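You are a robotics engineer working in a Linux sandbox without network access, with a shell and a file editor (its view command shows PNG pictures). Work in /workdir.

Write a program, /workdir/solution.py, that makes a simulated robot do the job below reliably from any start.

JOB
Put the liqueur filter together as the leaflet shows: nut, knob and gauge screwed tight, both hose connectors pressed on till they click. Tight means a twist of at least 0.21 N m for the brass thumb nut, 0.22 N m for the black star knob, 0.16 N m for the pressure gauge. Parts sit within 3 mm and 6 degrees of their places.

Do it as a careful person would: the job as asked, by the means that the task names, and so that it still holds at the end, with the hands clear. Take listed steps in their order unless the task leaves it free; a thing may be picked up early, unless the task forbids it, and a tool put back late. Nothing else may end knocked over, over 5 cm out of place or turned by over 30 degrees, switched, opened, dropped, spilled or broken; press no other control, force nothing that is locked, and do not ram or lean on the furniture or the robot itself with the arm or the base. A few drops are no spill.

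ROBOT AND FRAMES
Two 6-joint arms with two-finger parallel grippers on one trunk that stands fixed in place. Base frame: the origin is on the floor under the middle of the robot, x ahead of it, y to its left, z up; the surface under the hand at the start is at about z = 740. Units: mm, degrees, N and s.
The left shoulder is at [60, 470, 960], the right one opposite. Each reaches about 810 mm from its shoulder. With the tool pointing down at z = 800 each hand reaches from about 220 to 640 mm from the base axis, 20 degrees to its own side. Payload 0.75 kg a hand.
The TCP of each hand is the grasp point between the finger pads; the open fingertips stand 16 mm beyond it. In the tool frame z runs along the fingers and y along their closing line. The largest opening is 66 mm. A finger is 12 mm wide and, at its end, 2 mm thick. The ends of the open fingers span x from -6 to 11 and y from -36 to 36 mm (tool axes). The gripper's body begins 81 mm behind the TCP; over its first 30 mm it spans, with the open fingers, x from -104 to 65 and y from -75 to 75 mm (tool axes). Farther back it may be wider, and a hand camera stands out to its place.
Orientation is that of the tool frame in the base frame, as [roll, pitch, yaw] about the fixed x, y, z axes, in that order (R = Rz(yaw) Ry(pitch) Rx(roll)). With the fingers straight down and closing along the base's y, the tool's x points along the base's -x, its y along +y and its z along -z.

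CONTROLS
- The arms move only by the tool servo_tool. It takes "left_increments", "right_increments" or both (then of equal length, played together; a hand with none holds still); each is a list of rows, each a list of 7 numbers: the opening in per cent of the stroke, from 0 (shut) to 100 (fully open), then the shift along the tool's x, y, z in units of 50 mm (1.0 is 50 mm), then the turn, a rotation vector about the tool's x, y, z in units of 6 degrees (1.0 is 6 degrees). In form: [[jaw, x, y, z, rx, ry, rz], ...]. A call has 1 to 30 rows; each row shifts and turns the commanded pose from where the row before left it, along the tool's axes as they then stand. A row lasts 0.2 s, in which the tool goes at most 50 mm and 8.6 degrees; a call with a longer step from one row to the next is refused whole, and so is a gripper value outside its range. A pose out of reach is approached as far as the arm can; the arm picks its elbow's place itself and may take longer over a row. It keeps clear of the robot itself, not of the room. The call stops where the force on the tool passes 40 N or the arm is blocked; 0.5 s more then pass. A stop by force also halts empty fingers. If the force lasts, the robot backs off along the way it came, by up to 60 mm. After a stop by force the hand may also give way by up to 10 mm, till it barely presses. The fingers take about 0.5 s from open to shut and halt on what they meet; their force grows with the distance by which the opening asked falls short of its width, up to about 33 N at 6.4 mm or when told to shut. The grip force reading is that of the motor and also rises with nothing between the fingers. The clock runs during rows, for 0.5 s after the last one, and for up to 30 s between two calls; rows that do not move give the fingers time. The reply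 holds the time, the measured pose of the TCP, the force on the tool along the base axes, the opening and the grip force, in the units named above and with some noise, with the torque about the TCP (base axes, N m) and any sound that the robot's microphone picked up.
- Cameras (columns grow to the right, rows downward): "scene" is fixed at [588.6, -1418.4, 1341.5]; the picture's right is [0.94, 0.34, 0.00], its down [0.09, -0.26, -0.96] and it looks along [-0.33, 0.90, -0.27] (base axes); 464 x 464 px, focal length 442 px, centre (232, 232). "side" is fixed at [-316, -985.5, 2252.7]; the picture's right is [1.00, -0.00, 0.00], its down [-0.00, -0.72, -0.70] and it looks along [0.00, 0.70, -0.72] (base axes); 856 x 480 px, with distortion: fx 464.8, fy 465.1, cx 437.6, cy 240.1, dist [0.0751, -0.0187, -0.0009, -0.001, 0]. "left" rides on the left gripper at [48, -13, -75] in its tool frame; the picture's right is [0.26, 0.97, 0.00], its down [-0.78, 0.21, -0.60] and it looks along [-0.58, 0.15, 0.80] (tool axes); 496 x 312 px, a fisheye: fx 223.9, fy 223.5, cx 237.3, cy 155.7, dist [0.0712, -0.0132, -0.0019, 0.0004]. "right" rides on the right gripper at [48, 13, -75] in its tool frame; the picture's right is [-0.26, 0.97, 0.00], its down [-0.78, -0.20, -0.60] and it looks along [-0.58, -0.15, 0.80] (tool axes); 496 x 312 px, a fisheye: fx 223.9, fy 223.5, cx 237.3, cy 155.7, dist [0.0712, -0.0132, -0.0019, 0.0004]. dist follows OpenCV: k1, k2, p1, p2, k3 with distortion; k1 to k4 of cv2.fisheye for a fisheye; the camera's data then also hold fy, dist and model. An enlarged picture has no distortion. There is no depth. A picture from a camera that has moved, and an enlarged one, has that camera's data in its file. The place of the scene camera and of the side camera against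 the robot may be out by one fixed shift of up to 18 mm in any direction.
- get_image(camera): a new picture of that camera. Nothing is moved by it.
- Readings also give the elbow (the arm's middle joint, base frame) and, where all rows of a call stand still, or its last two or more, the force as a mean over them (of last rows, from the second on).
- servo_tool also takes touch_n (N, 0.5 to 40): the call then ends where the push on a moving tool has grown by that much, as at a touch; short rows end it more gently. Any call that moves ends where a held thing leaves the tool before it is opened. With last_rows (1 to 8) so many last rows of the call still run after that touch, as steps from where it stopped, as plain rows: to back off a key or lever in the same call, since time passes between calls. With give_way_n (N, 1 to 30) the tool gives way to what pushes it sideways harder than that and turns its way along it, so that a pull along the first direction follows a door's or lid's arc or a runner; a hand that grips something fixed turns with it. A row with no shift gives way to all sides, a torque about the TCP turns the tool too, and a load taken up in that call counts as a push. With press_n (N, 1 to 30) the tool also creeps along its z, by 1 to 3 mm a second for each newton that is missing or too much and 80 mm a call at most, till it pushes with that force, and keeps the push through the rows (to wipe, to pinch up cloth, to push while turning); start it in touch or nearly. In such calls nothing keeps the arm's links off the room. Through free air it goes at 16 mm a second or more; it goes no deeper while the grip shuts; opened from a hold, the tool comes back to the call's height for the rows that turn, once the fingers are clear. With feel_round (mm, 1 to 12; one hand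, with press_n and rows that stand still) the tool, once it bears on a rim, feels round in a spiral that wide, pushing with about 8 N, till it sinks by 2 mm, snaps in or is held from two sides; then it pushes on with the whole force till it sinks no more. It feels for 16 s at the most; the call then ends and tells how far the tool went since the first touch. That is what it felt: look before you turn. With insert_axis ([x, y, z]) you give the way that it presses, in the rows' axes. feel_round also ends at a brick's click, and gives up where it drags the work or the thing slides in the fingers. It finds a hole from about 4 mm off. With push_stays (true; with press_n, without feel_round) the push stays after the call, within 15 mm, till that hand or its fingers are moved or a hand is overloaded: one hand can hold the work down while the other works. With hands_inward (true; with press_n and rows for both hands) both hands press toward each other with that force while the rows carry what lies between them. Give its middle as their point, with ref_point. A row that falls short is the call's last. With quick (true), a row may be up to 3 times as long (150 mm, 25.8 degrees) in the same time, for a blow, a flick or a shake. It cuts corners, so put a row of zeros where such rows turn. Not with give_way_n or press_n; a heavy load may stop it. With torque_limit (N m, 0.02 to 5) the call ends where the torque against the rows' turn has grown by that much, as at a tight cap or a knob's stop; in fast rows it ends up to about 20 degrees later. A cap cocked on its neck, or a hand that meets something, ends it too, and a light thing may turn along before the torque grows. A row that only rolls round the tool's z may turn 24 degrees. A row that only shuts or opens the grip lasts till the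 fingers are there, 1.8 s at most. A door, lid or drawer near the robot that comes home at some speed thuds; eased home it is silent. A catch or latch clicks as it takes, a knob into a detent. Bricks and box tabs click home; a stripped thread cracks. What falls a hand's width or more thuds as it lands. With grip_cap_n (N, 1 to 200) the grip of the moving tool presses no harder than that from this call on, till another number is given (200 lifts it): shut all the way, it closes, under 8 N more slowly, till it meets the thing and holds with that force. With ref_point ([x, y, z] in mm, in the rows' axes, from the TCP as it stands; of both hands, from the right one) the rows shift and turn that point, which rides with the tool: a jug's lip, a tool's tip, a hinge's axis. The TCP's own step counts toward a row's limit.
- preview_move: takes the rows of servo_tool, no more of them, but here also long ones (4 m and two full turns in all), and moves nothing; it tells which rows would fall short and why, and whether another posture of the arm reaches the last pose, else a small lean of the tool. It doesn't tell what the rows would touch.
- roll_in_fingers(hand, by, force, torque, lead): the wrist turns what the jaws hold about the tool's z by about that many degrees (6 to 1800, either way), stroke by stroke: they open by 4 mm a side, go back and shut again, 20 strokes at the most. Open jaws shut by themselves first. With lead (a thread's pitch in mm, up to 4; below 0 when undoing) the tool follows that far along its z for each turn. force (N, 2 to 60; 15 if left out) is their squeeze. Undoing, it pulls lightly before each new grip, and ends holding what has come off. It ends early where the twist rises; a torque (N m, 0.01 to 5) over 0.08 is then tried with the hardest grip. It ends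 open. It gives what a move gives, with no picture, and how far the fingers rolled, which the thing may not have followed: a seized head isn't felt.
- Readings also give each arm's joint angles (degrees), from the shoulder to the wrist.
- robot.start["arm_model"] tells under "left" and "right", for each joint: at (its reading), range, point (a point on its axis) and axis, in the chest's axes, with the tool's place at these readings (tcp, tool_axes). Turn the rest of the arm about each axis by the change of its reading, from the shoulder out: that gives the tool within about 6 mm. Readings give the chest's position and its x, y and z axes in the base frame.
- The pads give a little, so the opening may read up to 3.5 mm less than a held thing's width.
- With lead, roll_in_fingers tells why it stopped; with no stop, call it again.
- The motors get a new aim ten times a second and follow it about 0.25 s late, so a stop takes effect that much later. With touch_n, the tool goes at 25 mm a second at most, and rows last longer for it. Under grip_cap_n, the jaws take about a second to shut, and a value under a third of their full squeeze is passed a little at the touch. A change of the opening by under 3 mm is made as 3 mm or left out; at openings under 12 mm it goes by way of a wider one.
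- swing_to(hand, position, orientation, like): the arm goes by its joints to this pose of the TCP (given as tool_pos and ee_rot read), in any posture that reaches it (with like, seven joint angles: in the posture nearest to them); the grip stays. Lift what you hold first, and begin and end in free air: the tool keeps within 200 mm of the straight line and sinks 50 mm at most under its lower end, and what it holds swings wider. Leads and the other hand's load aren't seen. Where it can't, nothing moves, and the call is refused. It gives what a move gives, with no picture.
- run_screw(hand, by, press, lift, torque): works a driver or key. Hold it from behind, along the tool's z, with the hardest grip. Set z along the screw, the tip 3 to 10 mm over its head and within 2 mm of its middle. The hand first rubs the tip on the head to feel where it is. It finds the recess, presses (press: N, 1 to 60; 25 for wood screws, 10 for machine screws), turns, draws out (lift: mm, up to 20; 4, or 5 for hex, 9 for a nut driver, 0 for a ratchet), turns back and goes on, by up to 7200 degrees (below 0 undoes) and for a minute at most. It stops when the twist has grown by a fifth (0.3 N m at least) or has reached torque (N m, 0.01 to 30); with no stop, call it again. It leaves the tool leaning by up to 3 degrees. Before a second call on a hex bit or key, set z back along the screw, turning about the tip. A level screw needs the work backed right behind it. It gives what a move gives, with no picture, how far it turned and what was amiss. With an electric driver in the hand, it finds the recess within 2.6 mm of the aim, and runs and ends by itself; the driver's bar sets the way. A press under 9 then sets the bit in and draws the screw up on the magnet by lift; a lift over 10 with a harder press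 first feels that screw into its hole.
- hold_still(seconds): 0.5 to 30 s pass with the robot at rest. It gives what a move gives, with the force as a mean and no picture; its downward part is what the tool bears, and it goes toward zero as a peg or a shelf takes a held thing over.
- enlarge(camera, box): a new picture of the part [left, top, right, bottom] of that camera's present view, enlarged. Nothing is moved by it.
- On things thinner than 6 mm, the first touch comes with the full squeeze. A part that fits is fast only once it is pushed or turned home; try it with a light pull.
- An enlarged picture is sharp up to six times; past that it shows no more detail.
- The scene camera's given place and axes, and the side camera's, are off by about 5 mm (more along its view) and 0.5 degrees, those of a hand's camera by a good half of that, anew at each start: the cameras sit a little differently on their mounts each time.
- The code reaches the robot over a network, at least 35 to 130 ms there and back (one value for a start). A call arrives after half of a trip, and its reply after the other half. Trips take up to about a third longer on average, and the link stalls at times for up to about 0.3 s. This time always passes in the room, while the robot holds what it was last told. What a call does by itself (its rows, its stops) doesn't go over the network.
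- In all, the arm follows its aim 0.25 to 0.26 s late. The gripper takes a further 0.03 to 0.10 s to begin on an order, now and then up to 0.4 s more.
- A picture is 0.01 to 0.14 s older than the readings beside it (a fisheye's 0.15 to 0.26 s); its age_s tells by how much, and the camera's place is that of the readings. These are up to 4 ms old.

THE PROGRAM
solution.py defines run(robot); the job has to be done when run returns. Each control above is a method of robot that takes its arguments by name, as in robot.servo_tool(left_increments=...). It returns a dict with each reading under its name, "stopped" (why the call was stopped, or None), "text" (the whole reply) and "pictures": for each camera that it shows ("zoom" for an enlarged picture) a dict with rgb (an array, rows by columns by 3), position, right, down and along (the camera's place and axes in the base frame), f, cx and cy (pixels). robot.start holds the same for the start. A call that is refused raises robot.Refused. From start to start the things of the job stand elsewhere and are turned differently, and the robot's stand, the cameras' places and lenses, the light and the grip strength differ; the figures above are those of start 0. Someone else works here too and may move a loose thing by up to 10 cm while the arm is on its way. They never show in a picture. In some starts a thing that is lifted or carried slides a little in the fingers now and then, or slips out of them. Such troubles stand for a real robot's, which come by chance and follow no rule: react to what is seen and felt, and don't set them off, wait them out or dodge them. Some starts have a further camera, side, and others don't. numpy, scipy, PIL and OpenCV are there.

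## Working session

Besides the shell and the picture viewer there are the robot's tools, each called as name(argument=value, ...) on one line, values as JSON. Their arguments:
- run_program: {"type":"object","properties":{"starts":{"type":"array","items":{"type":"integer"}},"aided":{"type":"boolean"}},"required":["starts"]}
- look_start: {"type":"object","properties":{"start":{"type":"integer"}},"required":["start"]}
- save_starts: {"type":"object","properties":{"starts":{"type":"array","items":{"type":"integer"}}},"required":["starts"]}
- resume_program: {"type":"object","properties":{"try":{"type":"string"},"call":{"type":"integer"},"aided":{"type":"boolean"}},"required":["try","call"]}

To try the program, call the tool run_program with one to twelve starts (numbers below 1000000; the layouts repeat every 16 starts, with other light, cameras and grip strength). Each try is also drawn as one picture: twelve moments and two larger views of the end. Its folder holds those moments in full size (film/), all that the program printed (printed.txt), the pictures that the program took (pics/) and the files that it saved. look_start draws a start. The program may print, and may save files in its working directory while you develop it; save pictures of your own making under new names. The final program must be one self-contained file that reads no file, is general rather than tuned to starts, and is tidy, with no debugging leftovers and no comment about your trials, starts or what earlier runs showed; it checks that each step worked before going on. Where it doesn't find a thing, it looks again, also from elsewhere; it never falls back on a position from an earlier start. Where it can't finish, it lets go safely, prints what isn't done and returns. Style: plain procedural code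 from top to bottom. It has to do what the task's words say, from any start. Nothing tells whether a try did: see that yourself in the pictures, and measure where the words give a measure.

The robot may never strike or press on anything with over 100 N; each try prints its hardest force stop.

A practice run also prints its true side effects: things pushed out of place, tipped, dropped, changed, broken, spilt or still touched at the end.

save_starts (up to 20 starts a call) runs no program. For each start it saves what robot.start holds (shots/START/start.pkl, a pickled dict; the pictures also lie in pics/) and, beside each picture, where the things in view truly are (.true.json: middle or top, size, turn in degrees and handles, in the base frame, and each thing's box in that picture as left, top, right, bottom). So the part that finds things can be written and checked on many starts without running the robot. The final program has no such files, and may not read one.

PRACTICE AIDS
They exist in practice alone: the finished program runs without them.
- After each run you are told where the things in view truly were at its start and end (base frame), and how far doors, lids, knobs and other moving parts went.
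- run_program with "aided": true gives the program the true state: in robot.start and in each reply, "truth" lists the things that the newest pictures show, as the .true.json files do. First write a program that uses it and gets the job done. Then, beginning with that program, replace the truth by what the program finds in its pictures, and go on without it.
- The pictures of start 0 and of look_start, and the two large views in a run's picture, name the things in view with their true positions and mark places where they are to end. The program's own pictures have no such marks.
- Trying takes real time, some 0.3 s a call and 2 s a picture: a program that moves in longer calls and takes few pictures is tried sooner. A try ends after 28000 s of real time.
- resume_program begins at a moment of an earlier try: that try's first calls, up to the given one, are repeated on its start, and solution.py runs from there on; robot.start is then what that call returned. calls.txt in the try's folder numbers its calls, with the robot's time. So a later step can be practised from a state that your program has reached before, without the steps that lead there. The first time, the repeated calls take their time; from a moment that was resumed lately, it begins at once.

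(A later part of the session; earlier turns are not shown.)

```bash
cd /workdir && cat dev/src/s8_carry.py dev/src/s2_motion.py
```

```text
# ---------------------------------------------------------------- taking and bringing a part

def body(part, T=None):
    return carry(part.T if T is None else T, surface(part.kind.bulk))


def move_base(T):
    S.base = base_pose(*T[:2, 3], bearing(T[:, 0]))
    for part in S.parts:
        if part.fitted:
            part.T = S.base @ upright(part.at)


def rise(arm, by, pace=25.0):
    """Straight up, or as far up as the arm gets."""
    here = tool(arm)
    for share in (1, 0.75, 0.5, 0.25):
        if slack(joints_for(arm, shifted(here, share * by * UP))) > -2:
            return glide(arm, shifted(here, share * by * UP), pace)


def lift_clear(arm, by):
    """Lifts the held part, right off the rod if it is on it."""
    local = carry(inverse(S.base), (tool(arm) @ arm.G)[:3, 3])
    rise(arm, max(by, ROD_TOP + 14 - local[2]) if length(local[:2]) < 30 else by, 15)


def look_round(part, near):
    """Looks for a part round about a place, from two sides. Tells whether it is there."""
    marks, pics = np.array([[near[0] + dx, near[1] + dy, TABLE] for dx in (-100, 0, 100) for dy in (-100, 0, 100)]), []
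    for _ in range(2):
        arm = look_down_on(marks, 230, S.arms, [pic.T[:3, 3] for pic in pics])
        if arm:
            pics.append(closeup(arm, marks, 25))
    cover_known(pics)
    return bool(pics) and adopt(part, search(pics, part, near))


def find_again(part, near):
    """Looks for a part where it was last seen, then all over the table, then closely at whatever is most like it."""
    part.T, part.near = None, near
    if near is None or not look_round(part, near):
        pics = overlook()
        cover_known(pics)
        found = search(pics, part, seeds=6)
        if not (adopt(part, found) or any(look_round(part, middle_of(part, seen.T)) for seen in found[:3])):
            raise Trouble("it was not found")


def look_closely(arm, part):
    """The part's pose as the hand sees it from close by, if it is still there."""
    pic = closeup(arm, body(part), 14)
    cover_known([pic], part)
    level = turned(part.T, swing(part.T[:3, 2], UP), middle_of(part))
    seen = best_rest([pic], part, rested(part, (level if angle(part.T[:3, 2], UP) < 4 else part.T)[None]))
    if seen.score < 0.6:
        starts = poses_at([pic], part, middle_of(part), part.kind.bulk[-1][1] / 2)
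        rival = best_rest([pic], part, starts) if len(starts) else seen
        seen = rival if rival.merit > 1.2 * seen.merit else seen
    if seen.merit < 0.18:
        return None
    return fit([pic], part.kind.shape, seen.T, (1.5, 1, 0.7), (0.5, 0.5, 3, 3, 3, 1.5)).T


def holding(arm, grip):
    return grip.width - 5.5 < arm.width < grip.width + 4.5 and arm.width > 1.2


def look_in_hand(arm):
    """Measures how the held part sits between the fingers."""
    part = arm.held
    pic = closeup(arm, body(part, tool(arm) @ arm.G), 10)
    pic.T, centre = eye(arm), np.array([2.0, 0, 12])
    starts = [shifted(turned(arm.G, about_y(tip), centre), [x, 0, z]) for tip, x, z in
              ((0, 0, 0), (0, 3, 0), (0, -3, 0), (0, 0, 4), (10, 0, 0), (-10, 0, 0), (22, 0, 0), (-22, 0, 0))]
    best = None
    for G in starts:
        seen = fit_part([pic], part, G, (3, 2, 1.5, 1, 0.7), (4, 5, 4, 3, 2, 2) if part.kind is RING else (1, 5, 1, 3, 1, 1.5))
        if best is None or seen.merit > best.merit * 1.05:
            best = seen
    if best.merit > 0.1:
        arm.G = best.T
    return best.merit > 0.1


def let_go(arm, up):
    arm.held = None
    set_jaw(arm, arm.width + 1.5 + LET_GO)
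    rise(arm, up)


def nearest_turn(T, G, like, step=1.0):
    """The tool pose that holds a part at T and is most like a given one."""
    poses = around(T, G, np.arange(0, 360, step))
    return poses[(poses[:, :3, :3] * like[:3, :3]).sum((1, 2)).argmax()]


def close_in(part, grip, way):
    """Brings the open fingers round a part, looking twice on the way. Tells whether it still was where it had been."""
    arm, goal, before = grip.arm, way.T, part.T
    take_turn(arm)
    arm.jaw = way.opening
    travel(arm, backed(goal, LOOK), rest=3)
    for back in (18, 0):
        now = look_closely(arm, part)
        if now is None or length(middle_of(part, now) - middle_of(part, before)) > 9 or angle(now[:3, 2], before[:3, 2]) > 9:
            glide(arm, backed(goal, LOOK))
            part.T = now
            if now is None:
                find_again(part, middle_of(part, before))
            return False
        part.T = now
        goal = shifted(nearest_turn(now, grip.G, goal, 60 if part.kind is KNOB else 1), -1.3 * (part.kind in (RING, DISC)) * now[:3, 2])
        glide(arm, backed(goal, back), 25 if back else 7, rest=3)
    settle(arm, goal, 1.0, high=1.2)
    return True


def take(part):
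    """Picks a part up. Gives the plan for carrying it."""
    for _ in range(7):
        if part.T is None:
            find_again(part, part.near)
        plan = plan_carry(part)
        grip, arm = plan.grip, plan.grip.arm
        if not close_in(part, grip, plan.ways[0]):
            continue
        set_jaw(arm, 0, 4)
        if holding(arm, grip):
            arm.held, arm.clamp, arm.G = part, arm.width, inverse(tool(arm)) @ part.T
            arm.G[1, 3] = grip.G[1, 3]
            glide(arm, shifted(tool(arm), 12 * UP), 6, free=False)
            lift_clear(arm, 43)
            look_in_hand(arm)
            return plan
        set_jaw(arm, plan.ways[0].opening)
        glide(arm, backed(tool(arm), LOOK))
        part.shunned.append((arm.name, grip.lean))
    raise Trouble("it could not be picked up")


def viewpoint_near(arm, T):
    """A pose like T from which the base shows past the fingers and what they hold."""
    view = photo(arm)
    if arm.held:
        cover_part([view], arm.held, view.tool @ arm.G)
    shifts = np.vstack([circle(far, up, 1 + far / 8) for far in range(0, 200, 28) for up in (0, 30)])
    poses, room = shifted(T, shifts), surroundings(arm.held)
    marks = carry(S.base, [[x, y, PLATE] for x in (-88, -60, 0, 60, 88) for y in (-55, -28, 55)])
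    cost = 12 * np.maximum(0.75 - clear_view(arm, poses, marks, view), 0) + length(shifts) / 70 + strain(joints_for(arm, poses))
    cost += 20 * (clearance(arm, room, poses, arm.width, arm.width) < 10)
    if arm.held:
        cost += 20 * (load_clearance(room, arm.held.kind, poses @ arm.G) < 8)
    return poses[cost.argmin()]


def sight_base(arm):
    """The base's pose as the hand sees it from where it is, if it is still there."""
    pic = closeup(arm, carry(S.base, [[x, y, PLATE] for x in (-90, 90) for y in (-58, 58)]))
    for part in S.parts:
        if part.T is not None or part is arm.held:
            cover_part([pic], part, tool(arm) @ arm.G if part is arm.held else part.T)
    shape = base_shape(True, S.stack, S.bell_on)
    seen = fit([pic], shape, S.base, (5, 3, 2, 1.5, 1, 0.7), (0.3, 0.3, 1.5, 4, 4, 1.0))
    if seen.score < 0.3 or seen.count < 25:
        return None
    move_base(seen.T)
    return seen.T


def lower(arm, goal, touch, pace=4.0):
    """Goes down to a pose till something is felt. Tells how far short of it the hand stays."""
    for _ in range(3):
        before = tool(arm)[2, 3]
        stopped = glide(arm, goal, pace, free=False, touch_n=touch)
        if not stopped or before - tool(arm)[2, 3] < 1.0:
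            break
    return tool(arm)[2, 3] - goal[2, 3]


def put_down(arm, stop=None):
    """Puts the held part down: as planned if that can be done, else wherever there is room."""
    part, room = arm.held, surroundings(arm.held)
    grip = Bag(arm=arm, width=arm.clamp + 1.5)
    for stop in [stop] * (stop is not None) + [part.T] + sum(stops_for(part, room), []):
        way = way_to_put(shifted(stop, 3 * UP), 40, grip, arm.G, room, 1.5)
        if way:
            travel(arm, shifted(way.T, 40 * UP))
            glide(arm, shifted(way.T, 5 * UP), 12)
            settle(arm, shifted(way.T, 5 * UP), 1.5)
            lower(arm, shifted(way.T, -5 * UP), 7, 2)
            part.T = stop
            return let_go(arm, 45)
    raise Trouble("no way was found to put it down")


def hover(arm, grip):
    """Brings the held part over its place. Gives the tool's pose for each height of the part there, and the drop."""
    part = arm.held
    way = way_to_fit(part, grip, arm.G, surroundings(part), 1.5)
    if way is None:
        return None
    x, y, z = part.place
    over = shifted(way.T, (part.hover - z - way.drop) * UP)
    travel(arm, viewpoint_near(arm, over), rest=3)
    base = sight_base(arm)
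    if base is None:
        raise Trouble("the base is gone")
    travel(arm, over)
    look_in_hand(arm)
    level = nearest_turn(base @ upright([x, y, 0]), arm.G, way.T)
    return Bag(at=lambda height: shifted(level, height * base[:3, 2]), drop=way.drop, base=base)


def line_up(arm, goal, mouth=0.0, within=0.7):
    """Brings the held part's hole, at that height in the part, truly to where the goal has it."""
    glide(arm, goal, 10)
    settle(arm, goal, within, carry(arm.G, mouth * UP), 3.0, UP)
# ---------------------------------------------------------------- moving

def forget_lead(arm):
    arm.aim, arm.bias, arm.drag = arm.read.copy(), np.zeros(6), np.zeros(6)


def send(arm, aims, **options):
    """Plays aims (poses as the motors read them), one to a row. Tells why it stopped early, if it did."""
    for first in range(0, len(aims), 30):
        rows = []
        for T in aims[first:first + 30]:
            step = inverse(arm.aim) @ T
            rows.append([float(v) for v in (100 * arm.jaw / STROKE, *(step[:3, 3] / 50), *(to_rotvec(step[:3, :3]) / 6))])
            arm.aim = T
        take_readings(S.robot.servo_tool(**{arm.name + "_increments": rows}, **options))
        if S.reply["stopped"]:
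            forget_lead(arm)
        if arm.held and (arm.width < 0.6 * arm.clamp or "left the tool" in str(S.reply["stopped"])):
            arm.held.T, arm.held.near, arm.held = None, tool(arm)[:3, 3], None
            raise Trouble("it slipped out of the fingers")
        if S.reply["stopped"]:
            return S.reply["stopped"]
    return None


def in_rows(start, aims, pace):
    """Cuts a chain of aims into rows of at most pace millimetres, and a turn to match."""
    rows = []
    for T in aims:
        far, wide = gap(start, T)
        count = int(max(far / pace, wide / min(8.0, 1.5 + pace / 3))) + 1
        rows += [between(start, T, (k + 1) / count) for k in range(count)]
        start = T
    return rows


def follow(arm, joints, pace=40.0, rest=2, free=True, **options):
    """Goes through a chain of joint readings. Each joint is led by as much as its friction holds it back."""
    start = last = arm.q
    aims, run = [], np.zeros(6)
    for q in joints:
        run = np.where((q - last) * run < 0, 0, run) + q - last
        arm.drag = np.clip(arm.drag + (q - last) / 0.06, -1, 1)
        aims.append(forward(arm, q + arm.bias + FRICTION * arm.drag))
        last = q
    stopped = send(arm, in_rows(arm.aim, aims, pace) + aims[-1:] * rest, **options)
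    if free and stopped:
        raise Trouble("the arm was stopped on its way")
    if free:
        lead = backward(arm, arm.aim) - arm.q
        slid = (abs(run) > 0.3) & ((abs(arm.q - start) > 0.15) | (abs(run) > 3))
        arm.drag = np.where(slid, np.sign(run), np.clip((lead - arm.bias) / FRICTION, -1, 1))
        arm.bias = np.clip(lead - FRICTION * arm.drag, -4, 4)
    return stopped


def straight(arm, start, goal, pace):
    return [joints_for(arm, T) for T in in_rows(start, [goal], 0.9 * pace)]


def glide(arm, goal, pace=25.0, **options):
    """A straight move of the tool to a true pose."""
    joints = straight(arm, tool(arm), goal, pace)
    if min(min((q - JOINT_LOW).min(), (JOINT_HIGH - q).min()) for q in joints[len(joints) // 2:]) < -3:
        raise Trouble("a pose is out of reach")
    return follow(arm, joints, pace, **options)


def wrist_step(arm, point, miss, axis):
    """Turns of the two easy-going wrist joints that shift a point of the hand by about miss, as seen along an axis."""
    q = arm.q + arm.fix[:6]
    here = carry(forward(arm, q), point)
    across = np.eye(3) - 0.9 * np.outer(axis, axis)
    J = across @ np.array([carry(forward(arm, q + 0.1 * np.eye(6)[j]), point) - here for j in (3, 4)]).T / 0.1
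    return np.linalg.solve(J.T @ J + 0.2 * np.eye(2), J.T @ across @ miss)


def settle(arm, goal, within=0.6, point=(0, 0, 10), high=2.0, axis=None):
    """Brings a point of the hand to its goal: by the whole arm while far off, then across an axis by the wrist alone."""
    axis = goal[:3, 2] if axis is None else axis
    for k in range(7):
        miss = carry(goal, point) - carry(tool(arm), point)
        along, across = abs(miss @ axis), length(np.cross(miss, axis))
        if k < 3 and (along > high or across > 3.0 or gap(goal, tool(arm))[1] > 1.8):
            follow(arm, [joints_for(arm, goal)], rest=2)
        elif across > within:
            q = backward(arm, arm.aim)
            q[3:5] += 0.85 * wrist_step(arm, point, miss, axis)
            send(arm, [forward(arm, q)] * 2)
        else:
            return


def as_read(arm, direction):
    """The direction in which the aim has to go for the tool truly to go the given way."""
    return unit(forward(arm, joints_for(arm, shifted(tool(arm), direction)))[:3, 3] - arm.read[:3, 3])


def creep(arm, by, pace=1.5, **options):
    """A short, plain shift of the aim, which disturbs the hand's line least."""
    way, count = as_read(arm, unit(by)) * length(by), int(length(by) / pace) + 1
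    return send(arm, [shifted(arm.aim, way * (k + 1) / count) for k in range(count)], **options)


def bear(arm, down, share=0.75):
    """One step towards a plain downward push of that many newtons, without any shove or twist."""
    J = np.array([twist_between(arm.read, forward(arm, arm.q + 0.01 * joint)) / 0.01 for joint in np.eye(6)])
    excess = np.r_[arm.torque, np.degrees(arm.force - down * UP) / 1000]
    aim = forward(arm, backward(arm, arm.aim) + share * np.clip(J @ excess / STIFFNESS, -5, 5))
    return send(arm, in_rows(arm.aim, [aim], 5) + [aim] * 3)


def relax(arm):
    for _ in range(4):
        if length(arm.force) > 4 or length(arm.torque) > 0.2:
            bear(arm, 0.0, 0.9)
    forget_lead(arm)


def feel_for_hole(arm):
    axis = [float(v) for v in arm.aim[:3, :3].T @ as_read(arm, -UP)]
    if not send(arm, [arm.aim] * 3, press_n=8, feel_round=5, insert_axis=axis):
        relax(arm)


def set_jaw(arm, width, rows=3, **options):
    arm.jaw = float(np.clip(width, 0.0, STROKE))
    return send(arm, [arm.aim] * rows, **options)
```

```bash
cd /workdir && cat dev/src/s1_core.py dev/src/s5_parts.py; cat dev/lg.sh; cat dev/t_full.py dev/t_common.py
```

```text
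"""Puts the liqueur filter together: ring, discs and pads, nut, bell, knob, gauge, hose connectors."""
from types import SimpleNamespace as Bag

import cv2
import numpy as np
from scipy.spatial.transform import Rotation

HANDS = ("left", "right")
UP = np.array([0.0, 0.0, 1.0])
STROKE = 66.0
UPPER_ARM, ELBOW_BEND, FOREARM, HAND_LENGTH = 305.94, 11.31, 300.0, 199.8
JOINT_LOW = np.array([-170.0, -100.0, 23.0, -135.0, 14.0, -170.0])
JOINT_HIGH = np.array([170.0, 67.0, 170.0, 135.0, 122.0, 170.0])
FRICTION = np.array([0.27, 0.65, 0.38, 0.12, 0.1, 0.3])
STIFFNESS = np.array([2.0, 4.3, 3.8, 0.8, 1.45, 0.3])

# Sections (x from, x to, y from, y to, z) through a finger, y counted outward from its pad.
FINGER = [[(-3.5, 7.5, 0, 2, 16), (-27, 30, 0, 20, -47)], [(-27, 30, 0, 20, -47), (-20, 22, 0, 22, -81)]]

TABLE = 740.0
PLATE, BOSS, SHOULDER, ROD_TOP = 24.0, 32.0, 117.0, 158.0
NIPPLE = {"red": (-66.0, -28.0), "blue": (66.0, -28.0)}
STUD = (65.9, 31.9)
BASE_PLACES = [(430, 0), (430, 130), (430, -130)]
STEEL = np.array([0.99, 0.99, 1.02])

S = Bag()


class Trouble(Exception):
    """A step did not work."""


# ---------------------------------------------------------------- geometry

def length(v):
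    return np.linalg.norm(v, axis=-1)


def unit(v):
    v = np.asarray(v, float)
    return v / (length(v)[..., None] + 1e-12)


def from_rotvec(degrees):
    return cv2.Rodrigues(np.radians(np.asarray(degrees, float)))[0]


def to_rotvec(R):
    return Rotation.from_matrix(R).as_rotvec(degrees=True)


def plane_turn(degrees, i, j):
    c, s = np.cos(np.radians(degrees)), np.sin(np.radians(degrees))
    R = np.zeros(np.shape(c) + (3, 3))
    R[..., i, i], R[..., j, j], R[..., i, j], R[..., j, i], R[..., 3 - i - j, 3 - i - j] = c, c, -s, s, 1
    return R


def about_y(degrees):
    return plane_turn(degrees, 2, 0)


def about_z(degrees):
    return plane_turn(degrees, 0, 1)


def angle(a, b):
    return np.degrees(np.arctan2(length(np.cross(a, b)), np.dot(a, b)))


def bearing(v):
    return np.degrees(np.arctan2(v[..., 1], v[..., 0]))


def wrap(degrees):
    return (degrees + 180.0) % 360.0 - 180.0


def swing(a, b):
    """The shortest rotation that takes direction a to direction b."""
    axis = np.cross(a, b)
    if length(axis) < 1e-9:
        axis = np.cross(a, [0.3, 0.5, 0.8])
    return from_rotvec(unit(axis) * angle(a, b))


def pose(R, p):
    T = np.zeros(np.broadcast_shapes(np.shape(R)[:-2], np.shape(p)[:-1]) + (4, 4))
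    T[..., :3, :3], T[..., :3, 3], T[..., 3, 3] = R, p, 1
    return T


def upright(p):
    return pose(np.eye(3), p)


def inverse(T):
    R = T[..., :3, :3].swapaxes(-1, -2)
    return pose(R, -(R @ T[..., :3, 3:])[..., 0])


def carry(T, points):
    points = np.asarray(points, float)
    return points @ T[..., :3, :3].swapaxes(-1, -2) + (T[..., None, :3, 3] if T.ndim > 2 and points.ndim > 1 else T[..., :3, 3])


def shifted(T, by):
    return pose(T[..., :3, :3], T[..., :3, 3] + by)


def backed(T, by):
    """A tool pose drawn back along the fingers."""
    return shifted(T, -by * T[..., :3, 2])


def turned(T, R, centre):
    return pose(R @ T[:3, :3], centre + R @ (T[:3, 3] - centre))


def between(A, B, share):
    R = A[:3, :3] @ from_rotvec(share * to_rotvec(A[:3, :3].T @ B[:3, :3]))
    return pose(R, A[:3, 3] + share * (B[:3, 3] - A[:3, 3]))


def gap(A, B):
    """Distance and angle between two poses."""
    return length(A[:3, 3] - B[:3, 3]), np.degrees(np.arccos(np.clip(((A[:3, :3] * B[:3, :3]).sum() - 1) / 2, -1, 1)))


def pointing(heading, lean):
    """Tool axes with the camera behind the fingers, which lean towards the heading."""
    return about_z(heading) @ about_y(180.0 - lean)


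def circle(radius, z, count):
    a = np.linspace(0, 2 * np.pi, int(count), endpoint=False)
    return np.c_[radius * np.cos(a), radius * np.sin(a), 0 * a + z]


# ---------------------------------------------------------------- the arms

def forward(arm, q):
    R = about_z(-arm.side * q[..., 0]) @ about_y(q[..., 1])
    p = arm.shoulder + R @ [60.0, 0.0, 300.0]
    R = R @ about_y(q[..., 2])
    p = p + FOREARM * R[..., 2]
    R = R @ about_z(-arm.side * q[..., 3]) @ about_y(q[..., 4]) @ about_z(-arm.side * q[..., 5])
    return pose(R, p + HAND_LENGTH * R[..., 2])


def backward(arm, T):
    """Joint angles for a tool pose; a wrist out of reach gives an elbow angle below its limit."""
    d = T[..., :3, 3] - HAND_LENGTH * T[..., :3, 2] - arm.shoulder
    far = length(d)
    slope = np.degrees(np.arctan2(length(d[..., :2]), d[..., 2]))
    upper, fore = (np.degrees(np.arccos(np.clip((a * a + far * far - b * b) / (2 * a * far), -1, 1)))
                   for a, b in ((UPPER_ARM, FOREARM), (FOREARM, UPPER_ARM)))
    q2 = slope - upper - ELBOW_BEND
    q3 = slope + fore - q2 - np.maximum(0.0, far - UPPER_ARM - FOREARM)
    M = (about_z(bearing(d)) @ about_y(slope + fore)).swapaxes(-1, -2) @ T[..., :3, :3]
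    return np.stack([-arm.side * bearing(d), q2, q3, -arm.side * bearing(M[..., 2]),
                     np.degrees(np.arccos(np.clip(M[..., 2, 2], -1, 1))), -arm.side * bearing(M[..., 2, :] * [-1, 1, 0])], -1)


def joints_for(arm, T):
    """What the joints read when the tool truly is at T."""
    q = backward(arm, T) - arm.fix[:6]
    q[..., 5] = wrap(q[..., 5])
    return q


def slack(q):
    """Degrees left to the nearest joint limit."""
    return np.minimum(q - JOINT_LOW, JOINT_HIGH - q).min(-1)


def strain(q):
    """How awkward a posture is: without end beyond the joints' limits."""
    near = np.stack([(42 - q[..., 2]) / 12, (30 - q[..., 4]) / 10, (q[..., 4] - 108) / 10, (abs(q[..., 3]) - 30) / 70,
                     (abs(q[..., 5]) - 60) / 150, (abs(q[..., 5]) - 155) / 10], -1)
    return np.where(slack(q) > 0, (np.maximum(near, 0) ** 2).sum(-1), np.inf)


def read_pose(reply, name):
    return pose(Rotation.from_euler("xyz", reply[name + "_ee_rot"], degrees=True).as_matrix(), reply[name + "_tool_pos"])


def take_readings(reply):
    S.reply = reply
    S.clicks += any(sound in str(reply.get("heard")) for sound in ("snap", "click"))
    for arm in S.arms:
        arm.read = read_pose(reply, arm.name)
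        arm.q = backward(arm, arm.read)
        arm.width = reply[arm.name + "_width"]
        arm.force = np.array(reply.get(arm.name + "_mean force") or reply[arm.name + "_force"])
        arm.torque = np.array(reply[arm.name + "_wrist_torque"])


def other(arm):
    return S.arms[arm is S.arms[0]]


def tool(arm):
    return forward(arm, arm.q + arm.fix[:6])


def camera_pose(picture):
    u, _, vt = np.linalg.svd(np.array([picture["right"], picture["down"], picture["along"]]).T)
    return pose(u @ vt, picture["position"])


def begin(robot):
    S.robot, S.arms, S.stack, S.bell_on, S.base, S.boards, S.parts = robot, [], 0.0, False, None, [], list_parts()
    S.back, S.clicks, S.busy = np.full(GRID.shape[1], 610.0), 0, None
    for name, side in zip(HANDS, (1, -1)):
        shoulder = np.add(robot.start["chest position"], robot.start["arm_model"][name]["point"][1])
        S.arms.append(Bag(name=name, side=side, shoulder=shoulder, fix=np.zeros(12), seat=np.zeros(3), seat_doubt=3.0,
                          jaw=STROKE, held=None, clamp=0.0, bias=np.zeros(6), drag=np.zeros(6), tint=np.ones(3, np.float32)))
    take_readings(robot.start)
    for arm in S.arms:
        arm.aim = arm.read.copy()
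        arm.mount = inverse(arm.read) @ camera_pose(robot.start["pictures"][arm.name])
        arm.lens = lens_of(robot.start["pictures"][arm.name])
        arm.open_view = develop(arm, robot.start["pictures"][arm.name])
# ---------------------------------------------------------------- the loose parts

BOARD, LOOK, LET_GO = 9.0, 65.0, 9.0
BOARDS = [((125, 120), []), ((125, 85), [(x, y) for x in (-82, 82) for y in (-40, 40)])]


def lathe(rims, walls, solids):
    """A round part's edges: rims (z, radius), walls (z0, z1, r0, r1) and solids (z0, z1, radius)."""
    return shape_of([(0, 0, *rim) for rim in rims], [(0, 0, *wall) for wall in walls], (), [(0, 0, *s) for s in solids])


def knob_shape():
    shape = lathe((), (), [(5.9, 17.8, 17.1), (17.8, 20.8, 14.4)])
    lobes = 1 + 0.05 * np.cos(np.radians(36 * np.arange(60)))
    rims = [circle(r * lobes, z, 60) for z, r in ((5.9, 18.05), (17.8, 18.0), (20.8, 15.2))]
    shape.points = np.vstack(rims)
    shape.tangents = np.vstack([unit(np.roll(rim, -1, 0) - np.roll(rim, 1, 0)) for rim in rims])
    return shape


def washer_skin(height, inner, outer):
    faces = [(z, inner + share * (outer - inner), facing, None) for z, facing in ((height, 90), (0, -90)) for share in (0.3, 0.75)]
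    return faces + [(height / 2, outer, 0, None)]


# bulk: round sections (z0, z1, radius). skin: rings (z, radius, upward slant of the normal, colour if not the part's own).
# signs: patches of colour that give it away (colour, height over the table, radius, z in the part).
# holds: (z, width, offset from the axis, least and most lean, cost). drops: by how much it may be let go above its place.
# regrip: z and width of the hold by which it is screwed or pressed home. tight: the twist that it needs.
RING = Bag(name="ring", shape=lathe([(7.5, 29.6), (8, 24.3), (0.5, 23.65)], [], []), bulk=[(0, 8, 30)],
           skin=washer_skin(8, 24, 30), signs=[(None, 12, 30, 4)], two_sided=True, drops=range(6, 17, 2),
           holds=[(z, 6, side * 27, 0, 50, cost) for z, cost in ((6.5, 0), (8.0, 1), (9.5, 4)) for side in (1, -1)])
DISC = Bag(name="disc", shape=lathe([(9.7, 21.8), (0.3, 21.8), (10, 6.45)], [(1, 9, 21.85, 21.85)], [(0, 9.7, 21.75)]), bulk=[(0, 10, 22)],
           skin=washer_skin(10, 6.4, 22), signs=[(None, 15, 22, 7)], two_sided=True, drops=range(2, 71, 6),
           holds=[(6.5, 44, 0, 0, 50, 0), (8.0, 44, 0, 0, 50, 0.5), (9.5, 44, 0, 0, 50, 2)])
NUT = Bag(name="nut", shape=lathe([(13, 15.6), (13, 6.3), (0.7, 16)], [(1, 12, 16, 16)], [(0, 12.8, 15.7)]), bulk=[(0, 13, 16)],
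          skin=washer_skin(13, 6.4, 16), signs=[(None, 17, 16, 9)], two_sided=True, drops=(4,),
          holds=[(7.5, 32, 0, 0, 50, 0), (10.0, 32, 0, 0, 50, 0.5)], regrip=(10.0, 32), tight=0.21)
BELL = Bag(name="bell", shape=lathe([(110.2, 13.9), (110.4, 3.6), (95.7, 13.9), (91, 28.5), (0.5, 28.4)], [(96, 110, 13.9, 13.9), (1, 90, 28.4, 28.4)],
                                    [(90, 110.2, 13.9), (0.5, 92.5, 28.3)]), bulk=[(0, 92, 28.6), (92, 111, 14)],
           skin=[(111, 10, 90, "steel"), (107, 14, 0, "steel"), (100, 14, 0, "steel"), (94, 19, 75, "steel"), (92, 26, 60, "steel")]
           + [(z, 28.6, 0, "glass") for z in (16, 36, 56, 76)] + [(2.5, 28.6, 0, "steel")],
           signs=[("steel", 104, 28, 96), ("glass", 34, 32, 48)], two_sided=False, drops=(0,),
           holds=[(103.0, 28, 0, 0, 30, 0), (105.5, 28, 0, 0, 60, 0.5), (62.0, 57, 0, 55, 135, 3)])
KNOB = Bag(name="knob", shape=knob_shape(), bulk=[(0, 6, 13), (6, 21, 19)],
           skin=[(21, 6, 90, None), (21, 14, 80, None), (16, 18, 0, None), (8, 18, 0, None), (5.7, 16, -90, None), (0, 8, -90, "brass")],
           signs=[(None, 22, 18, 14)], two_sided=False, drops=(3,),
           holds=[(12.0, 35.5, 0, 0, 135, 0), (15.0, 35.5, 0, 0, 50, 0.5)], regrip=(14.0, 36.5), tight=0.22)
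GAUGE = Bag(name="gauge", shape=lathe([(31.8, 17.75), (31.1, 19.45), (15.5, 19.9), (0, 9.9)], [(15.5, 30, 19.85, 19.85), (0, 15, 9.9, 9.9)],
                                      [(15.5, 31.1, 19.6), (0, 15.5, 9.9)]), bulk=[(0, 15, 10), (15, 32, 20)],
            skin=[(32, 9, 90, "steel"), (32, 16.5, 90, "steel"), (32, 18, 90, "steel"), (25, 20, 5, "steel"), (3, 10, -25, "brass"), (9, 10, -35, "brass")],
            signs=[("white", 36, 19, 30), ("brass", 24, 10, 6)], two_sided=False, drops=(2,),
            holds=[(23.0, 40, 0, 0, 135, 0), (27.0, 40, 0, 0, 60, 0.5)], regrip=(24.0, 40), tight=0.16)
PLUG = Bag(name="plug", shape=lathe([(0, 10.9), (0, 7.1), (22, 8), (45, 4.0), (45, 2.9)],
                                    [(0, 19, 10.9, 10.9), (19, 22, 10.9, 8), (24, 31, 5.3, 4.1), (31, 38, 5.3, 4.1), (38, 45, 5.3, 4.1)],
                                    [(0, 19, 10.9), (19, 22, 8), (22, 45, 4.1)]), bulk=[(0, 20, 11), (20, 45, 5)],
           skin=[(2, 10.9, 0, None), (10, 10.9, 0, None), (17, 10.9, 0, None), (21, 8.5, 60, None)] + [(z, 4, 0, "steel") for z in (28, 35, 42)],
           signs=[(None, 18, 12, 10)], two_sided=False, drops=(0,),
           holds=[(11.0, 22, 0, 0, 135, 0), (14.0, 22, 0, 0, 65, 0.5)], regrip=(28.0, 10))


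def list_parts():
    """The parts in the leaflet's order, each with its place on the base and the height from which it goes on."""
    rows = [("red seal ring", RING, "coral", (0, 0, PLATE + 2), ROD_TOP + 12)]
    for k, colour in enumerate(("sky", "brown", "sky", "yellow", "sky", "white", "sky")):
        name = "blue spacer disc" if colour == "sky" else colour + " filter pad"
        rows.append((name, DISC, colour, (0, 0, BOSS + 10 * k), ROD_TOP + 12))
    rows += [("brass thumb nut", NUT, "brass", (0, 0, BOSS + 70), ROD_TOP + 12),
             ("clear filter bell", BELL, "steel", (0, 0, PLATE + 10), ROD_TOP + 12),
             ("black star knob", KNOB, "black", (0, 0, PLATE + 121), ROD_TOP + 12),
             ("pressure gauge", GAUGE, "white", (*STUD, PLATE + 2), PLATE + 35)]
    rows += [(colour + " hose connector", PLUG, colour, (*NIPPLE[colour], PLATE + 2), PLATE + 35) for colour in NIPPLE]
    return [Bag(name=name, kind=kind, colour=colour, place=np.array(place, float), hover=hover, T=None, near=None, fitted=False, shunned=[])
            for name, kind, colour, place, hover in rows]
#!/bin/bash
# lg.sh run_start [pattern]  : headline lines of a log
grep -E "${2:-SURVEY|PLAN|PUT|TRUE|PIN|DONE|TROUBLE|SLIP|FOUND|TURN|TIGHT|GONE|END|heard}" /workdir/runs/$1/log.txt | cut -c1-${W:-190}
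def run(robot): full(robot)
def true_on_base(part):
    if not S.truth0: return
    T=peek(S.base[:3,3]+UP*80,110) or []; B=[t for t in T if t['name']=='filter base']; c=[t for t in T if t['name']==part.name]
    if B and c:
        M=inverse(base_pose(*B[0]['centre'][:2],B[0]['yaw'])); t=min(c,key=lambda t:length(carry(M,t['centre'])-part.place-UP*5))
        log('TRUE',part.name,(carry(M,t['centre'])-UP*part.kind.bulk[-1][1]/2).round(1),'tilt',t['tilt'],'yaw',t['yaw'],'base',B[0]['centre'],B[0]['yaw'])
    else: log('TRUE',part.name,'not seen')
def idx(part): return [p is part for p in S.parts].index(True)
def hook(name,after=None,before=None):
    G=globals(); f0=G[name]
    def w(*a,**k):
        if before: before(*a)
        r=f0(*a,**k)
        if after: after(r,*a)
        return r
    G[name]=w
def _ti(s,*a): Exception.__init__(s,*a); log('TROUBLE',*a,_chain())
Trouble.__init__=_ti
real_run=run
def hooks():
    trace()
    def done(r,part):
        true_on_base(part); k=idx(part); log('DONE',k,part.name,round(S.reply['t'])); S.next=k+1; save_state(str(k+1))
    hook('fit_in',done)
    def seen(T,arm,part,hs):
        log('PIN',part.name,f'm{BEST[0]:.2f} s{BEST[1]:.2f}',None if T is None else ((carry(inverse(S.base),T[:3,3])-part.place).round(1),round(angle(T[:3,2],UP),1)),'' if T is None else err(part,T)); shot('pin',part.kind.shape,T)
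    hook('see_on_pin',seen)
    hook('put_on',lambda r,arm,site:(log('PUT',r,round(height(arm,site),1),'drop',site.drop),true_on_base(arm.held)))
    hook('plan_turning',lambda p,part:log('TURN',p.grip.arm.name,p.grip.lean,p.first,p.last))
    def tw(r,arm,grip):
        extra=''
        if S.truth0 and 'tighten' in _chain()+_sys._getframe(2).f_code.co_name:
            part=S.parts[S.next]; T=peek(S.base[:3,3]+UP*80,110) or []; c=[t for t in T if t['name']==part.name]; B=[t for t in T if t['name']=='filter base']
            if c and B: extra='yaw %.0f z %.0f base %.0f'%(c[0]['yaw'],c[0]['centre'][2],B[0]['yaw'])
        log('TWIST %.2f'%r,'q6 %.2f'%(-arm.torque@arm.read[:3,2]),'hand %.1f'%bearing((tool(arm)@grip.G)[:3,0]),'T',arm.torque,'F',arm.force,extra)
    hook('twist',tw)
    hook('tighten',lambda r,arm,grip,run,need,idle:log('TIGHT',r,round(run),round(idle,2)))
    hook('find_again',lambda r,part,near:log('FOUND',part.name,middle_of(part).round(),part.T[:3,2].round(2)))
    hook('nudge',lambda r,ring,side:(log('NUDGE',S.base[:3,:3].T@side),true_on_base(ring)))
    hook('deliver',lambda r,part:save_state('on%d'%idx(part)))
def _begin(robot,b=begin):
    b(Counted(robot)); S.fixed={k:{a:b for a,b in v.items() if a!='rgb'} for k,v in robot.start['pictures'].items()}
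    S.truth0=robot.start.get('truth'); S.next=0
def full(robot):
    globals()['begin']=_begin
    def ready(r):
        log('SURVEY',S.reply['t'],[p.name for p in S.parts if p.T is None]); save_state('0'); hooks()
    hook('get_ready',ready)
    real_run(robot); log('END',S.reply['t'])
def resume(robot,path,upto=14):
    load_state(robot,path); hooks()
    for part in S.parts[S.next:upto]: persist(fit_in,take_stock,part)
    persist(stand_clear,lambda:None); log('END',S.reply['t'])
```

```bash
cd /workdir && W=170 dev/lg.sh 029_start54 | sed -n '/DONE 10/,$p' | head -70
```

```text
DONE 10 black star knob 1194
PLAN pressure gauge right lean 45.0 z23.0 open 60 cost 7.2 stop None
PUT True 29.5 drop 2
TRUE pressure gauge [65.6 31.9 31. ] tilt 0 yaw 133.0 base [399.0, -15.0, 819.0] 1.0
TURN left 34 594.0 654.0
PIN pressure gauge m0.57 s0.83 (array([-0.4,  0.4,  4.8]), np.float64(0.3)) err[-0.6 -3.1 -0.2] tilt 0.3/0 true on base [65.6 31.9 47. ]
TROUBLE it isn't between the fingers screw<fit_in
PIN pressure gauge m0.07 s0.11 None 
PIN pressure gauge m0.06 s0.09 None 
PIN pressure gauge m0.04 s0.07 None 
FOUND pressure gauge [454. -21. 784.] [-0.52  0.85 -0.02]
TROUBLE no way was found to take it and bring it to its place plan_carry<take<deliver
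TROUBLE no way was found to take it and bring it to its place plan_carry<take<deliver
TROUBLE no way was found to take it and bring it to its place plan_carry<take<deliver
TROUBLE no way was found to take it and bring it to its place plan_carry<take<deliver
TROUBLE no way was found to take it and bring it to its place plan_carry<take<deliver
END 1454.8
```

```bash
cd /workdir && cat dev/src/s6_plan.py
```

```text
# ---------------------------------------------------------------- room to move

def surface(bulk):
    """Points all over a stack of round sections (z0, z1, radius)."""
    rings = [circle(r, z, 3 + r) for z0, z1, r in bulk for z in np.linspace(z0, z1, int(2 + (z1 - z0) / 7))]
    return np.vstack(rings + [circle(r / 2, z1, 5) for _, z1, r in bulk if r > 9])


def flat_blocks():
    """The boards and the base's plate, each as its pose, half length, half width and height."""
    return [(board.T, *board.half, BOARD) for board in S.boards] + ([] if S.base is None else [(S.base, 90, 57.5, PLATE)])


def surroundings(without=None):
    """What the hands have to keep off: points on the parts and on the pins and pegs, and blocks."""
    points = [carry(part.T, surface(part.kind.bulk)) for part in S.parts if part is not without and part.T is not None]
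    points += [carry(board.T, surface([(BOARD, BOARD + 9, 3.5)]) + [x, y, 0]) for board in S.boards for x, y in board.pegs]
    blocks = flat_blocks() + [(upright([-40, 0, TABLE]), 215, 580, 95)]
    if any(part.T is None and part.kind is BELL for part in S.parts):
        blocks.append((upright([450, 0, TABLE]), 260, 900, ROD_TOP + 5))
    if S.base is not None:
        blocks += [(S.base @ pose(about_z(way), 0), 21.3, 8.8, BOSS) for way in range(0, 180, 45)]
        points.append(carry(S.base, surface([(BOSS, SHOULDER, 4.8), (SHOULDER, ROD_TOP, 2.7)])))
        points += [carry(S.base, surface([(PLATE + 4, PLATE + 12, 4.7)]) + [x, y, 0]) for x, y in (STUD, *NIPPLE.values())]
    return Bag(points=np.vstack(points + [np.zeros((0, 3))]), blocks=blocks)


def outside(*overs):
    """Distance from a box, given by how far a point lies beyond each pair of its faces."""
    return np.sqrt(sum(np.maximum(over, 0) ** 2 for over in overs)) + np.minimum(np.maximum.reduce(overs), 0)


def off_hand(arm, p, inner, outer):
    """Distance of points (tool frame) from the hand, with the fingers anywhere between two openings."""
    x, y, z = p[..., 0], abs(p[..., 1]), p[..., 2]
    back = 16 - z
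    finger = outside(abs(back - 48) - 48, 0.94 * (abs(x - 2) - np.clip(6 + 0.365 * back, 6, 30)),
                     np.maximum(inner / 2 - y, 0.96 * (y - outer / 2 - np.clip(2.5 + 0.28 * back, 2.5, 22))))
    rail = outside(abs(x) - 21, y - 75, abs(z + 94) - 13)
    wrist = outside(abs(x + 10) - 45, y - 35, abs(z + 175) - 70)
    camera = length(p - np.float32([53, -14.5 * arm.side, -82])) - 12.5
    stalk = outside(abs(x - 35) - 15, y - 18, abs(z + 92) - 6)
    dummy = outside(abs(0.906 * (x + 87.4) - 0.423 * (z + 115)) - 21, y - 21, abs(0.423 * (x + 87.4) + 0.906 * (z + 115)) - 12)
    return np.minimum.reduce([finger, rail, wrist, camera, stalk, dummy])


def hand_points(arm, inner, outer):
    """Points along the hand's edges."""
    points = [[2 + a * min(6 + 0.365 * back, 30), b * y, 16 - back] for back in (0, 4, 9, 15, 24, 40, 63)
              for y in (inner / 2, outer / 2 + 2.5 + 0.28 * back) for a in (1, -1) for b in (1, -1)]
    points += [[x, y, z] for x in (21, -21) for y in (-75, -38, 0, 38, 75) for z in (-81, -107)]
    points += [[x, y, z] for x, z in ((-101.5, -96), (-111.5, -117), (35, -150), (35, -235), (-45, -235)) for y in (-21, 21)]
    return np.vstack([points, [53, -14.5 * arm.side, -82] + 12.5 * unit([[1, 0, 0], [1, 0, 0.5], [1, 0, 1], [0.5, 0, 1], [0, 0, 1]])])


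def off_blocks(room, p):
    high, short = p[..., 2] - TABLE, np.interp(p[..., 1], GRID[0, :, 1], S.back) - 6 - p[..., 0]
    gaps = [high, outside(short, high - 92), np.maximum(short, 0.45 * high + 0.9 * short), 740 - p[..., 0]]
    for T, half_x, half_y, top in room.blocks:
        local = (p - T[:3, 3]) @ T[:3, :3]
        gaps.append(outside(abs(local[..., 0]) - half_x, abs(local[..., 1]) - half_y, local[..., 2] - top))
    return np.minimum.reduce(gaps)


def clearance(arm, room, poses, inner, outer):
    """The least gap around the hand at each pose. Fingertips may come closer to a flat top than the rest."""
    edges = hand_points(arm, inner, outer)
    gaps = (off_blocks(room, carry(poses, edges)) + np.clip(edges[:, 2] / 8 + 1, -4, 3)).min(-1)
    centres = backed(poses, 70)[:, :3, 3]
    low, high = centres.min(0) - 150, centres.max(0) + 150
    near = room.points[((room.points > low) & (room.points < high)).all(1)]
    if len(near):
        gaps = np.minimum(gaps, off_hand(arm, carry(inverse(poses), near).astype(np.float32), inner, outer).min(-1))
    return gaps


def path_cost(arm, room, path, inner, outer, least=4.0):
    """Rates several candidate paths at once; path holds one stack of poses for each of their stations."""
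    joints = joints_for(arm, np.array(path))
    cost = strain(joints).max(0) + np.where(np.ptp(joints, axis=0)[:, 3:].max(1) > 60, np.inf, 0)
    gaps = np.full(len(cost), np.inf)
    for poses in path:
        live = np.isfinite(cost) & (gaps >= least)
        if live.any():
            gaps[live] = np.minimum(gaps[live], clearance(arm, room, poses[live], inner, outer))
    return np.where(gaps >= least, cost + (np.maximum(11 - gaps, 0) / 4.5) ** 2, np.inf)


def load_clearance(room, kind, poses):
    """The least gap around a carried part at each of its poses."""
    gaps = off_blocks(room, carry(poses, surface(kind.bulk))).min(-1)
    if len(room.points):
        local = carry(inverse(poses), room.points)
        for z0, z1, r in kind.bulk:
            gaps = np.minimum(gaps, outside(length(local[..., :2]) - r, abs(local[..., 2] - (z0 + z1) / 2) - (z1 - z0) / 2).min(-1))
    return gaps


def travel(arm, goal, **options):
    """Goes to a pose in free air by the joints, arching as high over the things on the table as is needed."""
    room, start, end = surroundings(arm.held), arm.q, joints_for(arm, goal)
    share = np.linspace(0, 1, 201)[:, None]
    best = None
    for lift in (0, 4, 8, 13, 19, 26, 34):
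        ramp = min(0.3, lift / (2 * lift + abs(end - start)[:3].max() + 1e-6)) + 1e-6
        path = (start + (end - start) * np.clip((share - 0.7 * ramp) / (1 - 1.4 * ramp), 0, 1)
                + lift * np.clip(np.minimum(share, 1 - share) / ramp, 0, 1) * [0, -1, 0.55, 0, 0.3, 0])
        path = np.clip(path, np.minimum(JOINT_LOW, np.minimum(start, end)), np.maximum(JOINT_HIGH, np.maximum(start, end)))
        poses = forward(arm, path[::4] + arm.fix[:6])
        gaps = clearance(arm, room, poses, arm.width, arm.width)
        if arm.held:
            gaps = np.minimum(gaps, load_clearance(room, arm.held.kind, poses @ arm.G))
        away = [length(poses[:, :3, 3] - poses[k, :3, 3]) for k in (0, -1)]
        spare = (gaps - np.minimum(25, np.minimum(gaps[0] + 0.1 * away[0], gaps[-1] + 0.1 * away[1]) - 4)).min()
        if best is None or spare > best[0]:
            best = spare, path
        if spare >= 0:
            break
    if best[0] < -15:
        raise Trouble("no free way was found for the arm")
    poses, joints, last = forward(arm, best[1]), [], arm.read
    for k in range(1, len(poses)):
        far, wide = gap(last, poses[k + 1]) if k + 1 < len(poses) else (99, 99)
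        if far > (30 if arm.held else 38) or wide > 7:
            joints.append(best[1][k])
            last = poses[k]
    return follow(arm, joints, 45.0, **options)


def park(arm):
    goal = pose(pointing(0, 5), [290, 500 * arm.side, 1010])
    if gap(tool(arm), goal)[0] > 40:
        travel(arm, goal, rest=0)


def take_turn(arm):
    """Gets the other hand out of the way."""
    S.busy = other(arm)
    park(other(arm))
    S.busy = arm


# ---------------------------------------------------------------- choosing grips

HEADINGS = np.arange(0.0, 360.0, 7.5)
DETOUR = 8.0


def grip_at(arm, z, width, lean, aside=0.0, ahead=2.0, cost=0.0):
    """A way to hold a part. G is the part's pose in the tool's frame."""
    R = pointing(0, lean)
    return Bag(arm=arm, G=inverse(pose(R, [0, 0, z] - R @ [ahead, aside * arm.side, 12])), lean=lean, z=z, width=width, cost=cost)


def grips(kind):
    """Ways to hold a part, best first. A camera that looks along a part's axis can't tell its tilt."""
    found = []
    for arm in S.arms:
        for z, width, aside, least, most, cost in kind.holds:
            for lean in np.arange(-most, most + 1, 5.0):
                blind = 0 if kind in (RING, DISC) else 2.5 * np.exp(-((lean + 38) / 25) ** 2)
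                if least <= abs(lean) and (abs(lean) < 70 or lean % 15 == 0):
                    found.append(grip_at(arm, z, width, lean, aside, cost=cost + blind + 0.01 * np.clip(lean, 0, 50)))
    return sorted(found, key=lambda grip: grip.cost + abs(grip.lean) / 10)


def around(T, G, headings=HEADINGS):
    """Tool poses that hold a round part at T, from all sides."""
    return T @ pose(about_z(headings), 0) @ inverse(G)


def best_way(grip, room, poses, stations, openings):
    """The best of several tool poses, each with a path through the stations. Upright and level hands are preferred.

    openings lists by how much the fingers open beyond the part, with the least gap allowed and a cost."""
    tilt = np.degrees(np.arccos(np.clip(-poses[:, 2, 2], -1, 1)))
    cost = np.where((tilt < 92) & (abs(poses[:, 2, 1]) < 0.6), (tilt / 31) ** 2 + (poses[:, 2, 1] / 0.25) ** 2, np.inf)
    poses, cost, best = poses[np.isfinite(cost)], cost[np.isfinite(cost)], None
    for play, least, extra in openings:
        if len(poses) and (best is None or best.cost > cost.min() + extra + 2):
            opening = min(grip.width + play, STROKE)
            total = path_cost(grip.arm, room, stations(poses), grip.width - 2, opening, least) + cost + extra
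            if total.min() < (best.cost if best else np.inf):
                best = Bag(T=poses[total.argmin()], cost=total.min(), opening=opening)
    return best


def way_to_take(part, T, grip, room):
    headings = (60 * np.arange(6)[:, None] + [-8, 0, 8]).ravel() if part.kind is KNOB else HEADINGS
    return best_way(grip, room, around(T, grip.G, headings), lambda poses: [backed(poses, back) for back in (0, 12, 30, LOOK)]
                    + [shifted(poses, up * UP) for up in (20, 55)], ((20, 4, 0), (12, 3, 1.5), (7, 0.5, 4)))


def way_to_put(T, rise, grip, G, room, least=4.0):
    """The best way to lower a held part to T from that far above, let go of it and come back up."""
    return best_way(grip, room, around(T, G), lambda poses: [shifted(poses, up * UP) for up in np.linspace(0, rise, int(2 + rise / 14))],
                    [(LET_GO, least, 0)])


def way_to_fit(part, grip, G, room, least=4.0):
    """As way_to_put, at the part's place on the base; a part on the rod may be let go above its place."""
    x, y, z = part.place
    best = None
    for drop in part.kind.drops:
        if drop == part.kind.drops[0] or z + drop < SHOULDER - 14:
            way = way_to_put(S.base @ upright([x, y, z + drop]), part.hover - z - drop, grip, G, room, least)
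            if way and (best is None or way.cost + drop / 25 < best.cost):
                best = Bag(T=way.T, cost=way.cost + drop / 25, drop=drop)
            elif best:
                break
    return best


def turning_arc(arm, room, T, G, width):
    """The longest run of headings over which the hand can turn a part at T."""
    headings = np.arange(0.0, 360.0, 3.0)
    poses = around(T, G, headings)
    cost = path_cost(arm, room, [poses, shifted(poses, -2 * UP), shifted(poses, 15 * UP)], width - 2, width + 9, 1.5)
    q = joints_for(arm, poses)
    linked = np.isfinite(cost + np.roll(cost, 1)) & (abs(q - np.roll(q, 1, 0)).max(1) < 12)
    best, run = (0, 0), 0
    for k in range(2 * len(headings)):
        run = min(run + 1, len(headings) - 1) if linked[k % len(headings)] else 0
        best = max(best, (run, k))
    return 3.0 * best[1] - 3.0 * best[0], 3.0 * best[1]


def cheapest(options, *legs):
    """The grip for which all legs together cost least, with the way for each leg."""
    best = None
    for grip in options:
        ways, cost = [], grip.cost
        for leg in legs:
            if cost < (best.cost if best else np.inf):
                ways.append(leg(grip))
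                cost += ways[-1].cost if ways[-1] else np.inf
        if cost < (best.cost if best else np.inf):
            best = Bag(grip=grip, ways=ways, cost=cost, stop=None)
    return best


def remembered(leg):
    known = {}
    return lambda grip: known[id(grip)] if id(grip) in known else known.setdefault(id(grip), leg(grip))


def free_spots(room, radius):
    """Flat, open places on the table or a board, the handiest for both arms first."""
    spots = GRID[::3, ::3].reshape(-1, 3).copy()
    space = CELL * cv2.distanceTransform(np.pad(np.uint8(S.bare), 1), cv2.DIST_L2, 5)[1:-1:3, 1:-1:3].ravel() - 10
    for T, half_x, half_y, top in flat_blocks():
        local = abs(carry(inverse(T), spots))
        beyond = outside(local[:, 0] - half_x, local[:, 1] - half_y)
        if top == BOARD:
            spots[beyond < 0, 2] += BOARD
            beyond = np.where(abs(beyond) > radius + 6, 40 + abs(beyond), 0)
        space = np.minimum(space, beyond)
    space = np.minimum(space, length(spots[:, None, :2] - room.points[::4, :2]).min(1))
    reach = np.max([length(spots[:, :2] - arm.shoulder[:2]) for arm in S.arms], axis=0)
    cost = np.where((space > radius + 16) & (spots[:, 0] > 260) & (reach < 950), reach - 2 * np.minimum(space - radius, 60), np.inf)
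    chosen = []
    for k in np.argsort(cost):
        if np.isfinite(cost[k]) and len(chosen) < 8 and all(length(spots[k] - spot) > 75 for spot in chosen):
            chosen.append(spots[k])
    return chosen


def stops_for(part, room):
    """Poses in which a part may be put down to be taken anew: standing, or if it doesn't stand now, lying any way round."""
    radius, height = max(r for _, _, r in part.kind.bulk), part.kind.bulk[-1][1]
    stops = [[upright(spot)] for spot in free_spots(room, radius)]
    if part.T[2, 2] < 0.5 and not part.kind.two_sided:
        stops += [[pose(about_z(way) @ about_y(90), spot + radius * UP) @ upright(-height / 2 * UP) for way in range(0, 360, 30)]
                  for spot in free_spots(room, max(radius, 0.45 * height))]
    return stops


def plan_carry(part):
    """How to take a part and where to bring it: to its place, or to a spot from where another grip gets it there."""
    room, options = surroundings(part), grips(part.kind)
    take = remembered(lambda grip: way_to_take(part, part.T, grip, room))
    fit_on = remembered(lambda grip: way_to_fit(part, grip, grip.G, room))
    for grip in options:
        grip.cost += 3 * part.shunned.count((grip.arm.name, grip.lean))
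    best = cheapest(options, take, fit_on)
    if best and best.cost < DETOUR + 4:
        return best
    fallback, tried = None, 0
    for stops in stops_for(part, room):
        if tried >= 3:
            break
        worked = False
        for stop in stops:
            second = cheapest([grip for grip in options if abs(grip.lean) <= 90], lambda grip: way_to_take(part, stop, grip, room), fit_on)
            first = (second or not fallback) and cheapest(options, take, lambda grip: way_to_put(stop, 40, grip, grip.G, room))
            if first:
                first.stop, first.cost = stop, first.cost + (second.cost if second else np.inf) + DETOUR
                fallback, worked = fallback or first, worked or bool(second)
                if second and (not best or first.cost < best.cost):
                    best = first
        tried += worked
    if not (best or fallback):
        raise Trouble("no way was found to take it and bring it to its place")
    return best or fallback
```

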